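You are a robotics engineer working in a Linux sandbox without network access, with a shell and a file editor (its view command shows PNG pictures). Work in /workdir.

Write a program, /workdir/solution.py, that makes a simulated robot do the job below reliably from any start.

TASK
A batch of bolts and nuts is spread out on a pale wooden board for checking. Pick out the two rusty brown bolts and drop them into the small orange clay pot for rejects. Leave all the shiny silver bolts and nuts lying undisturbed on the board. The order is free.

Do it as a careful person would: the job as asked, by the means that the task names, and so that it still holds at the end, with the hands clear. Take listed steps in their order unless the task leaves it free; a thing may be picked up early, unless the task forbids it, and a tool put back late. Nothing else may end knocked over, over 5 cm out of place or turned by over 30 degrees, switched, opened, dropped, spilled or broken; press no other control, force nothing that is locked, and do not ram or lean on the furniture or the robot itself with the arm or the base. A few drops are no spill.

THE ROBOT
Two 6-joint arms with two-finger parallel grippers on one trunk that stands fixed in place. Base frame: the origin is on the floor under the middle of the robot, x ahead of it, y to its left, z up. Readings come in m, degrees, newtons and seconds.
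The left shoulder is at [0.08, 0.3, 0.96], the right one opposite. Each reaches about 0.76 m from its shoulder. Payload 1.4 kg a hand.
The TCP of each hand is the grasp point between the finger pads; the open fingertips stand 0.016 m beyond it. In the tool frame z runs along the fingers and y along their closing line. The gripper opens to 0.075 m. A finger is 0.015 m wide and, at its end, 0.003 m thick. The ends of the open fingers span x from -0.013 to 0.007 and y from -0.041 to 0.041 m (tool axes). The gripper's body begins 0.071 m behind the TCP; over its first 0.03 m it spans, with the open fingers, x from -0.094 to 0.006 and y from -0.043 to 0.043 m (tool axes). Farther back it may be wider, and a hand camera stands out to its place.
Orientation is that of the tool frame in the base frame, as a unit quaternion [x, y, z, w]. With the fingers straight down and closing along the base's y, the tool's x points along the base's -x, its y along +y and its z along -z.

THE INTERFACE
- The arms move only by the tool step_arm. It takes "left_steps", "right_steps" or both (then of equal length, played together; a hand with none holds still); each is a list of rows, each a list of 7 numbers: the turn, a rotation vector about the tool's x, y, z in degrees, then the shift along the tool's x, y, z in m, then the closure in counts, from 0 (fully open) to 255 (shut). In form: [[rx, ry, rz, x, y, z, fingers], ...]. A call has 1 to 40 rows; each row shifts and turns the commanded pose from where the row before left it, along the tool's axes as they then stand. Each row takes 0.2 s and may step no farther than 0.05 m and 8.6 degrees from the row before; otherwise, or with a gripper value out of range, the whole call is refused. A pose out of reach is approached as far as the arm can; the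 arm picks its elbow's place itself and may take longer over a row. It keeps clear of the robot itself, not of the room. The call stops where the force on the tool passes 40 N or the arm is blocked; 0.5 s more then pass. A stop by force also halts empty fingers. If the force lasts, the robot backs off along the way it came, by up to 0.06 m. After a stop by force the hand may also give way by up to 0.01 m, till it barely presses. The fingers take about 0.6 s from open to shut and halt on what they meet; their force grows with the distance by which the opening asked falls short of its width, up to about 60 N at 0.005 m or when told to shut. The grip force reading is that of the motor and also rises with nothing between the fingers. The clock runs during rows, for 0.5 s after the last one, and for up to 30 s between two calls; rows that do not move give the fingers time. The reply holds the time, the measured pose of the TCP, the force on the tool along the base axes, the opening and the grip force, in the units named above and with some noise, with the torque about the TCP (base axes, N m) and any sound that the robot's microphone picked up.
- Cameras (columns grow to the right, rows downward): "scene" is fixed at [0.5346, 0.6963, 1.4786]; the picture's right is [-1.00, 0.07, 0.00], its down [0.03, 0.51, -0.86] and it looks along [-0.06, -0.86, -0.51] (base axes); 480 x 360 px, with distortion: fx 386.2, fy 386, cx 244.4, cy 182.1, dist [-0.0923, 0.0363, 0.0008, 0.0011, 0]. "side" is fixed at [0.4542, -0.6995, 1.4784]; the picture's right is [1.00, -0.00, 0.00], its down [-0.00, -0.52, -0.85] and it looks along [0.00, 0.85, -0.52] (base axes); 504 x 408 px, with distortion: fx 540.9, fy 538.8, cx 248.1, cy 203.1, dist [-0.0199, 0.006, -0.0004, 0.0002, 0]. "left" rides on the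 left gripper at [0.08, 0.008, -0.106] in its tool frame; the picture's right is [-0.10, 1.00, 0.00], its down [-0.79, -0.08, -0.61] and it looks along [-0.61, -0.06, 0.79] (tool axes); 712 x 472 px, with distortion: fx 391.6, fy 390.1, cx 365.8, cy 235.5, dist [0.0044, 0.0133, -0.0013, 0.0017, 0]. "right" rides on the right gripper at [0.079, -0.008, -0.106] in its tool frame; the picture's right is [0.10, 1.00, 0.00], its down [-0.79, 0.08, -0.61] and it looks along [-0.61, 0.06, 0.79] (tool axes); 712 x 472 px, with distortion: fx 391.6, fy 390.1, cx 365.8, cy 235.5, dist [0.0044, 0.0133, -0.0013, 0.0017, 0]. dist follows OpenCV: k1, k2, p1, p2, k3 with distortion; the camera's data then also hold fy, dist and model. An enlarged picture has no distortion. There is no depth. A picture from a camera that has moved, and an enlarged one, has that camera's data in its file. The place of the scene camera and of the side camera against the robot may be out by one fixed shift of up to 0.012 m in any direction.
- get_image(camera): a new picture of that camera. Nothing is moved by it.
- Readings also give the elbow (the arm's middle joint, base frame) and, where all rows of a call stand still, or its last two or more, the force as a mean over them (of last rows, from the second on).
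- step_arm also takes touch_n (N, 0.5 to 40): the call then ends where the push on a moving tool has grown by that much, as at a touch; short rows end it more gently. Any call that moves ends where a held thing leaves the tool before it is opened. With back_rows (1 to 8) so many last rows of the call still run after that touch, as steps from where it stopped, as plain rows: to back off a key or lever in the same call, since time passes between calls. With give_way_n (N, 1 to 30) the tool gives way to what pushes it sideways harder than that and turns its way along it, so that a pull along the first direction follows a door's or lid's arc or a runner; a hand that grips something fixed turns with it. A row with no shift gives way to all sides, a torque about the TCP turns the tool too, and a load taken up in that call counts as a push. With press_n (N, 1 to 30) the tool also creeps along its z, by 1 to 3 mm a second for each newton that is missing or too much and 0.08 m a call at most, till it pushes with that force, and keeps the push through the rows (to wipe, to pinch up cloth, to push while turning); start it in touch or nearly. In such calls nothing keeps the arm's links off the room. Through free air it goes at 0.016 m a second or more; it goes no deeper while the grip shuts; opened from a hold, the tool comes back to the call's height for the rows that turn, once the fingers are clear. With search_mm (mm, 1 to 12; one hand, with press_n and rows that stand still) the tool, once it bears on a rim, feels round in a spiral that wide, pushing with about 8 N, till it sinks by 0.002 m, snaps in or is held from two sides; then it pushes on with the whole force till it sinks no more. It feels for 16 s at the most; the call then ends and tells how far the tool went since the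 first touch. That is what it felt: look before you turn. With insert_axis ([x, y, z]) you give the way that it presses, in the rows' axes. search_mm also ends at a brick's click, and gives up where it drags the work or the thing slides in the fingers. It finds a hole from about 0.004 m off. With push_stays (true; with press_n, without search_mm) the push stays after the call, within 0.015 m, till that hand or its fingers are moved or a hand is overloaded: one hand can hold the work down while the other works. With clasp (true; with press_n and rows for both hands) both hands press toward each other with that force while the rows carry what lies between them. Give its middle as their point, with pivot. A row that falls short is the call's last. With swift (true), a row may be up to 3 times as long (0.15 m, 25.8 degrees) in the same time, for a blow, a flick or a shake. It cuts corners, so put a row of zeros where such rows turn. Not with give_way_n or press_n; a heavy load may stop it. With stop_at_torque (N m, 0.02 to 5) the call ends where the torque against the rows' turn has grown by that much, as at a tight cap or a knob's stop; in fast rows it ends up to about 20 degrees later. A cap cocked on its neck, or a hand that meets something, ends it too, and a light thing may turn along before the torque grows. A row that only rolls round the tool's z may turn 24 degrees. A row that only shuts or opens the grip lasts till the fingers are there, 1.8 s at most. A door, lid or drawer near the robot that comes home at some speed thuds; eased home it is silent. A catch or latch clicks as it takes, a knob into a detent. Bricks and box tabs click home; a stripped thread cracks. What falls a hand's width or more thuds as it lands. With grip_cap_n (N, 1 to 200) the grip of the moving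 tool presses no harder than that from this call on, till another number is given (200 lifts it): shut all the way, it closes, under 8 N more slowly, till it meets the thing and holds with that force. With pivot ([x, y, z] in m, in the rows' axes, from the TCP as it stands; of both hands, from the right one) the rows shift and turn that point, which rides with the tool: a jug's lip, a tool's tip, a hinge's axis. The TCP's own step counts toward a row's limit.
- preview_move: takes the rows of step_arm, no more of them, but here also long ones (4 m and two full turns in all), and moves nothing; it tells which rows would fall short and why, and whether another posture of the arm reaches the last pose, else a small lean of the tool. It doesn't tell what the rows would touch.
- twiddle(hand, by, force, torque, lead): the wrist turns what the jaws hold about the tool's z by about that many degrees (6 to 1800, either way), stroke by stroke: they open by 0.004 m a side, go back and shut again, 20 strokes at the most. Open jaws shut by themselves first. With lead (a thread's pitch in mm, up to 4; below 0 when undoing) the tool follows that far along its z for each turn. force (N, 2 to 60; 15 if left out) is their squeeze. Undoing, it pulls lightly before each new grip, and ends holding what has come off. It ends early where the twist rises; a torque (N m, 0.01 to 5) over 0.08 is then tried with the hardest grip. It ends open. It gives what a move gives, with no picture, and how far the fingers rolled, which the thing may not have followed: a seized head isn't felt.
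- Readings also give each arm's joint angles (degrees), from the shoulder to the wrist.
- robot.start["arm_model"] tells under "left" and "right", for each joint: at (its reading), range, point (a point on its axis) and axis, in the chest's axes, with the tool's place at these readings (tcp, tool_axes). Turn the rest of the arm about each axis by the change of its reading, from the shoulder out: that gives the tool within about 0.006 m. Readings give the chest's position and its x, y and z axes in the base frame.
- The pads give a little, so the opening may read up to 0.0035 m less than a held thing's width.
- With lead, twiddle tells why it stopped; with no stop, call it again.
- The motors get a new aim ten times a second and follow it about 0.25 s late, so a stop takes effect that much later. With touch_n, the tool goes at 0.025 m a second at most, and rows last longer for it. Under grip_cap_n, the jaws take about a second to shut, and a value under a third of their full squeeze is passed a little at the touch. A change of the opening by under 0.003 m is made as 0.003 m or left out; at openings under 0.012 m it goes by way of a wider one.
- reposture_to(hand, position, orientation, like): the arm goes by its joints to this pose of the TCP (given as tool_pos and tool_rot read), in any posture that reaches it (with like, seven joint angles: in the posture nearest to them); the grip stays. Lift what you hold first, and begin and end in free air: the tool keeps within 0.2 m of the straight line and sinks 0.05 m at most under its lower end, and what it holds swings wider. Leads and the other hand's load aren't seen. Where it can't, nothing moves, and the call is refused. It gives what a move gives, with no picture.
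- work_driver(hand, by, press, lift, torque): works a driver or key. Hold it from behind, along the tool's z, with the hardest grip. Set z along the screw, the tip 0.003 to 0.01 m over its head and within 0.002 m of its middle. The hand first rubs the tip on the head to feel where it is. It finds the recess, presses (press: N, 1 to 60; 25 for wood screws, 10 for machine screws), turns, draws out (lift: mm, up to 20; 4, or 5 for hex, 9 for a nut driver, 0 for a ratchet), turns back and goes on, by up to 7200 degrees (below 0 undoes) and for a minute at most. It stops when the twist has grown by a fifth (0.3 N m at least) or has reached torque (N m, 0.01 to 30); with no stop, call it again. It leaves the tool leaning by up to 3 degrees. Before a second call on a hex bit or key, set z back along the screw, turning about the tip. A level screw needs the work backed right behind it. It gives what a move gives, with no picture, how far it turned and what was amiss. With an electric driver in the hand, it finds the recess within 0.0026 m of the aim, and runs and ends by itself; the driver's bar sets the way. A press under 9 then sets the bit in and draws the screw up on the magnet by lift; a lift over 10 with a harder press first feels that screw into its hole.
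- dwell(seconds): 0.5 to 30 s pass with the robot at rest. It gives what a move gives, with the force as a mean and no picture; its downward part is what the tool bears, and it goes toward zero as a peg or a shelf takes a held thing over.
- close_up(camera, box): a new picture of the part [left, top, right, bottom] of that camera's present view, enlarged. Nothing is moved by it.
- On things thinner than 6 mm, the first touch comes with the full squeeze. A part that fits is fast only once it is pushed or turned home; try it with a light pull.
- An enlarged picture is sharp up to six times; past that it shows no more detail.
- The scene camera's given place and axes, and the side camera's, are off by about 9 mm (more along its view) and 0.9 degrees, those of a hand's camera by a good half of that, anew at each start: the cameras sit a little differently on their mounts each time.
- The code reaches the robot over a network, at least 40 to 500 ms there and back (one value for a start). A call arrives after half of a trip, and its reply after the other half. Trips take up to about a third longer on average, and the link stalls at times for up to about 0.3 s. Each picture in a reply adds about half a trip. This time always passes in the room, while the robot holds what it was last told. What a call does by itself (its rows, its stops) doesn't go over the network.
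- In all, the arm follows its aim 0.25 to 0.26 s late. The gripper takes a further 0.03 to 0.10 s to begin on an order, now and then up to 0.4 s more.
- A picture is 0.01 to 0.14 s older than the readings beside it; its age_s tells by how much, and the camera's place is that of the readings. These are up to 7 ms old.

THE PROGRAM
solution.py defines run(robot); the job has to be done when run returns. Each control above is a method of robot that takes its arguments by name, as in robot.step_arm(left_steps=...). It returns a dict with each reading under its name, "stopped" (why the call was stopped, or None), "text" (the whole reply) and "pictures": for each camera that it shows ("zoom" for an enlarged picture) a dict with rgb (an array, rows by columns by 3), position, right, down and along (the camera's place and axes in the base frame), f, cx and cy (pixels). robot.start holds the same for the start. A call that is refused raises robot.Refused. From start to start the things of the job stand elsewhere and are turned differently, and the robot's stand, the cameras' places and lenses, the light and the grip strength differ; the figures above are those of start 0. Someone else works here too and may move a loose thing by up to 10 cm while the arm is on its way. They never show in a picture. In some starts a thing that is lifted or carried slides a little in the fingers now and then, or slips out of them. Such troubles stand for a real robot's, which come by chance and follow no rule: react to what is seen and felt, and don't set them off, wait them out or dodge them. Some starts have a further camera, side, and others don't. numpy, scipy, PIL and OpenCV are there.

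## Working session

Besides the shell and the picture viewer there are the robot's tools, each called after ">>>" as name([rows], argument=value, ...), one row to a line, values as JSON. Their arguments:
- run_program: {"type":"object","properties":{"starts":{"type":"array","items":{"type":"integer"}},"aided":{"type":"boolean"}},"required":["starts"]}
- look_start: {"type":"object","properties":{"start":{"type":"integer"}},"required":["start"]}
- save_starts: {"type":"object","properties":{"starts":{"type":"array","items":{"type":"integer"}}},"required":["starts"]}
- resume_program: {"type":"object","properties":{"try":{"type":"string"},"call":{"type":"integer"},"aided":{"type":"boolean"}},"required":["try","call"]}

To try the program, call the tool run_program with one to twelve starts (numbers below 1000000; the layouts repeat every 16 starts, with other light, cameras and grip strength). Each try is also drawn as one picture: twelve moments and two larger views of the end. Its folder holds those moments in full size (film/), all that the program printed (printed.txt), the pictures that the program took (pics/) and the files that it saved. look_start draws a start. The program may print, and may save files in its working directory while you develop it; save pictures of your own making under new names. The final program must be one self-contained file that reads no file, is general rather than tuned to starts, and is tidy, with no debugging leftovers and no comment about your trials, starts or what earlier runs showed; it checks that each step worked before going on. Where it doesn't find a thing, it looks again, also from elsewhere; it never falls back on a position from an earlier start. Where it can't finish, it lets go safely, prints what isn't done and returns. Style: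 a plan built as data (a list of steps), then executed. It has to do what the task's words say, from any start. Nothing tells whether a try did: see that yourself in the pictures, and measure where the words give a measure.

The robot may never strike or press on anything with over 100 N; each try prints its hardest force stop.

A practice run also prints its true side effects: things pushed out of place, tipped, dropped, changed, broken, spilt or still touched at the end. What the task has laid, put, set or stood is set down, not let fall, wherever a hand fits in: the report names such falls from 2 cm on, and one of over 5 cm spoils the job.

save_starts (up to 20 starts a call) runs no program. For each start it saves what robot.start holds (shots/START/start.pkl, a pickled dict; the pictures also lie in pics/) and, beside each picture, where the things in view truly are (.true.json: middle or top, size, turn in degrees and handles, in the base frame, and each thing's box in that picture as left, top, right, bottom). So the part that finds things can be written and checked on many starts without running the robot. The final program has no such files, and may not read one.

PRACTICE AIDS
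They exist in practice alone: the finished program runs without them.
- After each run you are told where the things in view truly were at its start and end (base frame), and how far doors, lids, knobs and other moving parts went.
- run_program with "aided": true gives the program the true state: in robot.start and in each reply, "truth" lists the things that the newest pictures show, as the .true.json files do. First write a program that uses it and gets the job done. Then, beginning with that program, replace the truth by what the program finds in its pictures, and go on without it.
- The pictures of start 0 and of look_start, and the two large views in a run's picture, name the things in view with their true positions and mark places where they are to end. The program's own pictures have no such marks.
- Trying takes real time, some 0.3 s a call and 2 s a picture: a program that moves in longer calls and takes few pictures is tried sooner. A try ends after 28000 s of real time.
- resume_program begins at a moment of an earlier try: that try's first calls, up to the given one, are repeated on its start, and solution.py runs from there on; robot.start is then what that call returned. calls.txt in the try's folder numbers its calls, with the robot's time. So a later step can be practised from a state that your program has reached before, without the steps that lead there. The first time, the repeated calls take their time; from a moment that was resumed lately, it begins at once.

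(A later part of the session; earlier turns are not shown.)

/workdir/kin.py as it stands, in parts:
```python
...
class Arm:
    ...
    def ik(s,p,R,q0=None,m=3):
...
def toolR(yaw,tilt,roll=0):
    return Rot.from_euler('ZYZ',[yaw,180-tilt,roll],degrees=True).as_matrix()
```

View /tmp/m.png

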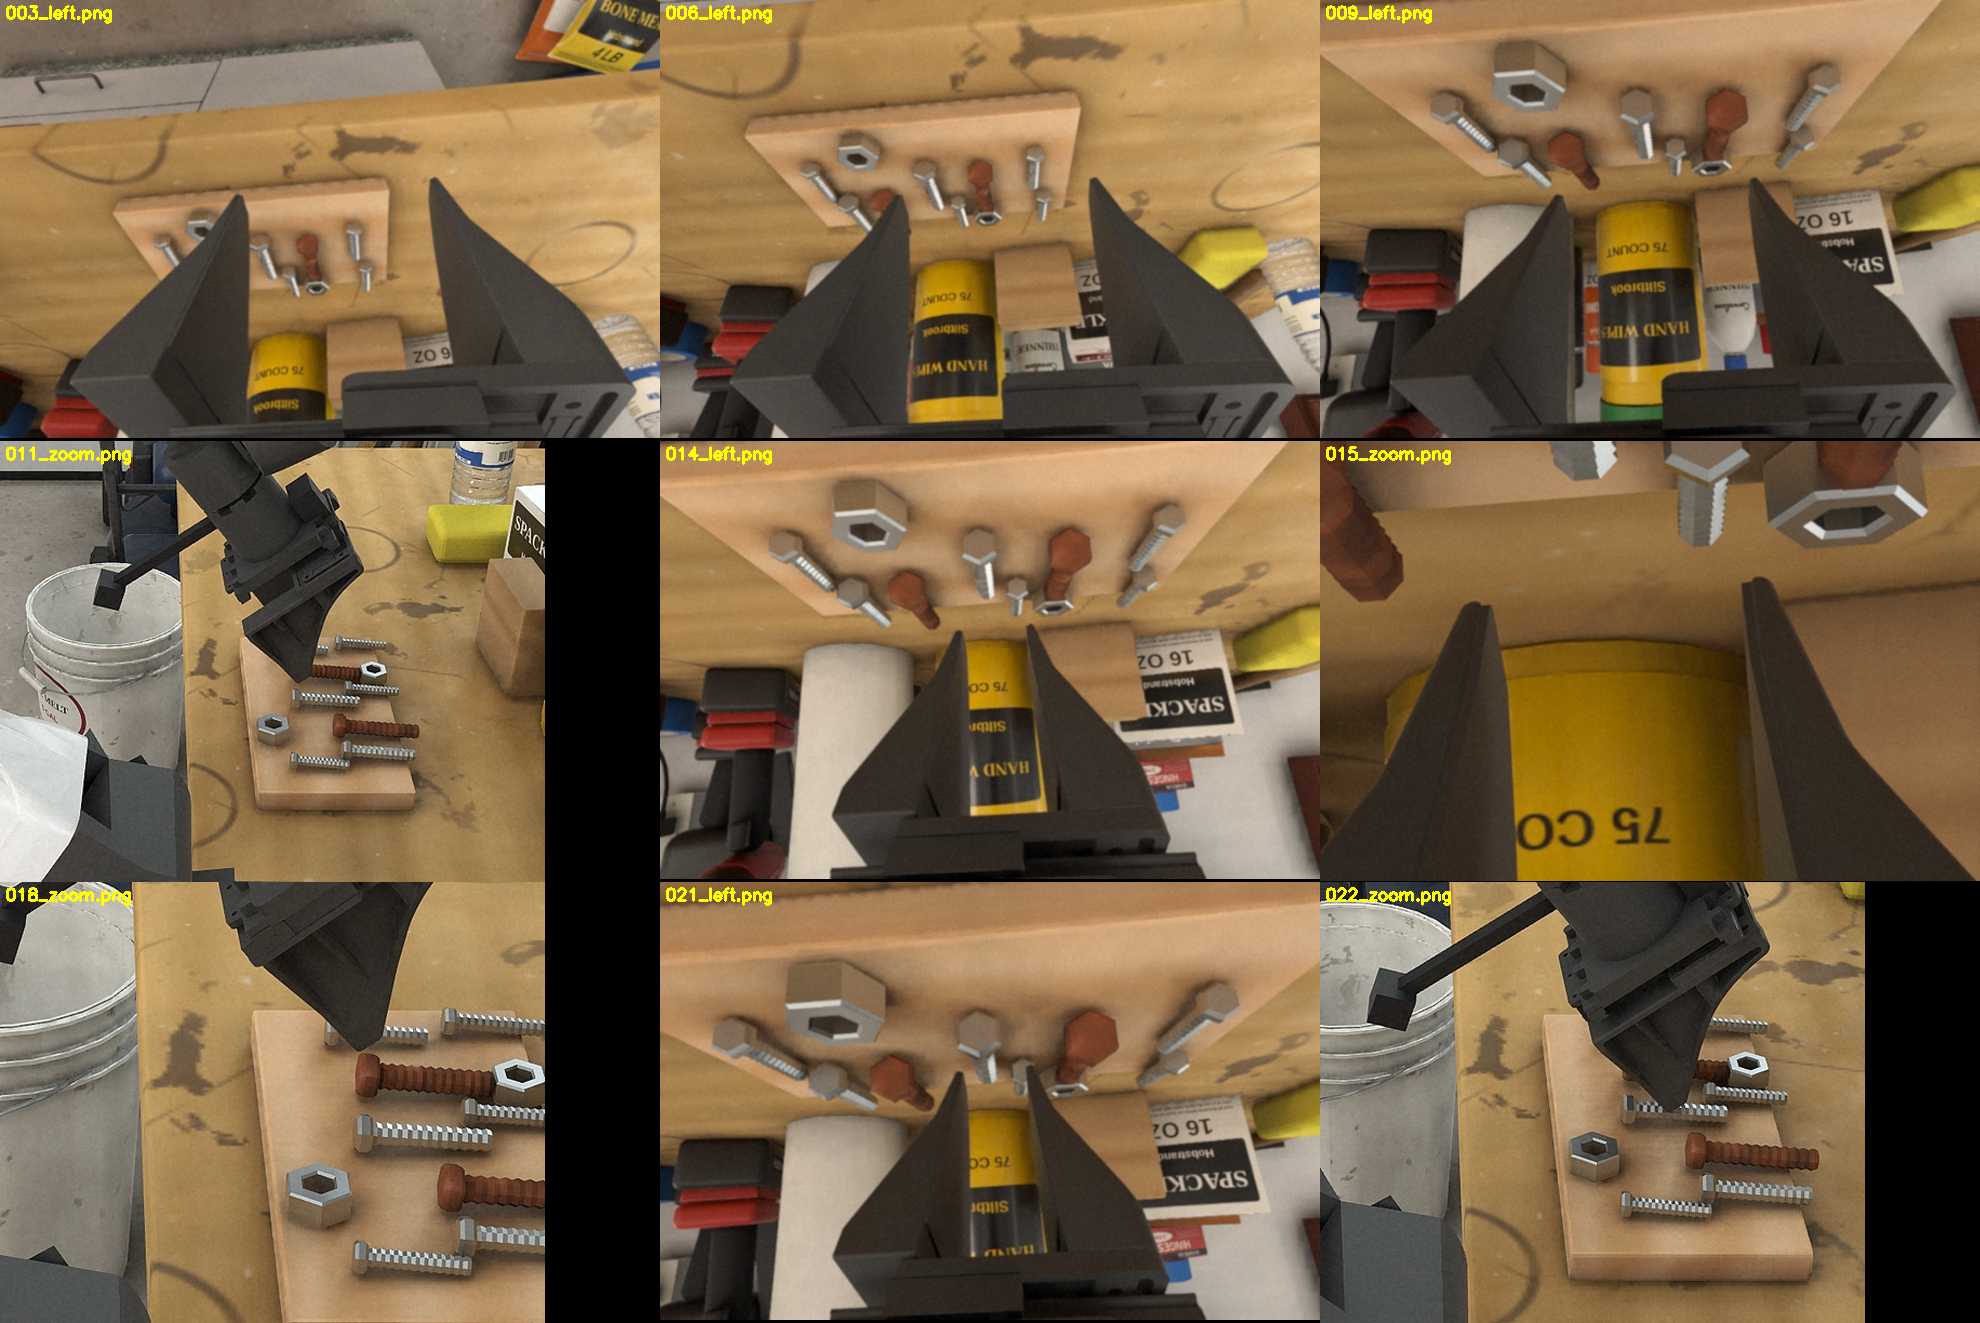

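```bash
cd /workdir; cat > solution.py <<'E'
import numpy as np, pickle, os, sys
sys.path.insert(0,'/workdir')
from kin import *
TIP=np.array([0,0,0.016])
def run(robot):
    log=[]; st=robot.start; S={'r':st}
    arms={h:Arm(st['arm_model'][h],np.array(st['chest position'])) for h in ['left','right']}
    def pose(h):
        r=S['r']; R=Rot.from_quat(r[h+'_tool_rot']).as_matrix(); return np.array(r[h+'_tool_pos']),R
    def go(h,tip,R,g=0,n_it=2):
        p=np.array(tip,float)-R@TIP
        for it in range(n_it):
            p0,R0=pose(h)
            rv=Rot.from_matrix(R0.T@R).as_rotvec()
            n=int(max(1,np.ceil(np.linalg.norm(p-p0)/0.03),np.ceil(np.degrees(np.linalg.norm(rv))/6)))
            rows=[];Rc=R0
            for i in range(n):
                rows.append([*np.degrees(rv/n),*(Rc.T@(p-p0)/n),g]); Rc=Rc@Rot.from_rotvec(rv/n).as_matrix()
            rows+=[[0]*6+[g]]*2
            r=robot.step_arm(**{h+'_steps':[[float(v) for v in row] for row in rows]}); S['r']=r
            p1,R1=pose(h)
            print(h,np.round(p,3),'err',np.round((p1-p)*1000,1),np.round(np.degrees(Rot.from_matrix(R1@R.T).as_rotvec()),1),r['stopped'],[v for k,v in r.items() if 'reach' in k])
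    def pic(h,tag):
        r=robot.get_image(camera=h); log.append(dict(tag=tag,h=h,pic=r['pictures'][h],read={k:v for k,v in S['r'].items() if k not in('pictures','text')},truth=r.get('truth')))
    T=st['truth']; T=T['things'] if isinstance(T,dict) else T
    bolts=sorted([o for o in T if o['name']=='scrap bolt'],key=lambda o:o['size'][0])
    pot=np.array([o for o in T if o['name']=='clay pot'][0]['centre'])
    for h,s in (('left',1),('right',-1)):
        go(h,[0.40,0.3*s,0.96],toolR(0,10),n_it=1)
        go(h,[0.45,0.25*s,1.05],toolR(0,25)); pic(h,'survey')
        go(h,[0.42,0.33*s,1.05],toolR(0,25),n_it=1)
    def mintilt(h,tip,yaw,lo=26):
        for th in range(lo,100,2):
            R=toolR(yaw,th); q,e=arms[h].ik(tip-R@TIP,R,m=8)
            if e<5e-4: return th
        return 99
    for b in bolts:
        c=np.array(b['centre']); g=np.array([c[0]-b['size'][0]/2+0.024,c[1],0.904])
        h=min(arms,key=lambda h:mintilt(h,g,0)); s=1 if h=='left' else -1
        th=mintilt(h,g+[0,0,0.04],0); R=toolR(0,th)
        go(h,g+[-0.09,0,0.11],toolR(0,max(25,th-12))); pic(h,'far')
        go(h,g+[-0.03,0,0.07],R,g=155); pic(h,'near')
        go(h,g+[0,0,0.04],R,g=155); pic(h,'hover')
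        go(h,g+[-0.09,0,0.11],toolR(0,max(25,th-12)),g=155,n_it=1)
        go(h,[0.42,0.33*s,1.05],toolR(0,25),n_it=1)
    for h,s in (('left',1),('right',-1)):
        d=pot[:2]-arms[h].pt[0][:2]; az=np.degrees(np.arctan2(d[1],d[0])); u=np.r_[d/np.linalg.norm(d),0]
        g=np.array([pot[0],pot[1],1.04])-u*0.10
        th=mintilt(h,g,az)
        if th>60: continue
        go(h,g-u*0.05+[0,0,0.02],toolR(az,max(25,th-10))); pic(h,'potfar')
        go(h,g,toolR(az,th)); pic(h,'pot')
        go(h,[0.42,0.33*s,1.05],toolR(0,25),n_it=1)
    pickle.dump(dict(log=log,model=st['arm_model']),open('log.pkl','wb'))
E
```

```text
(no output)
```

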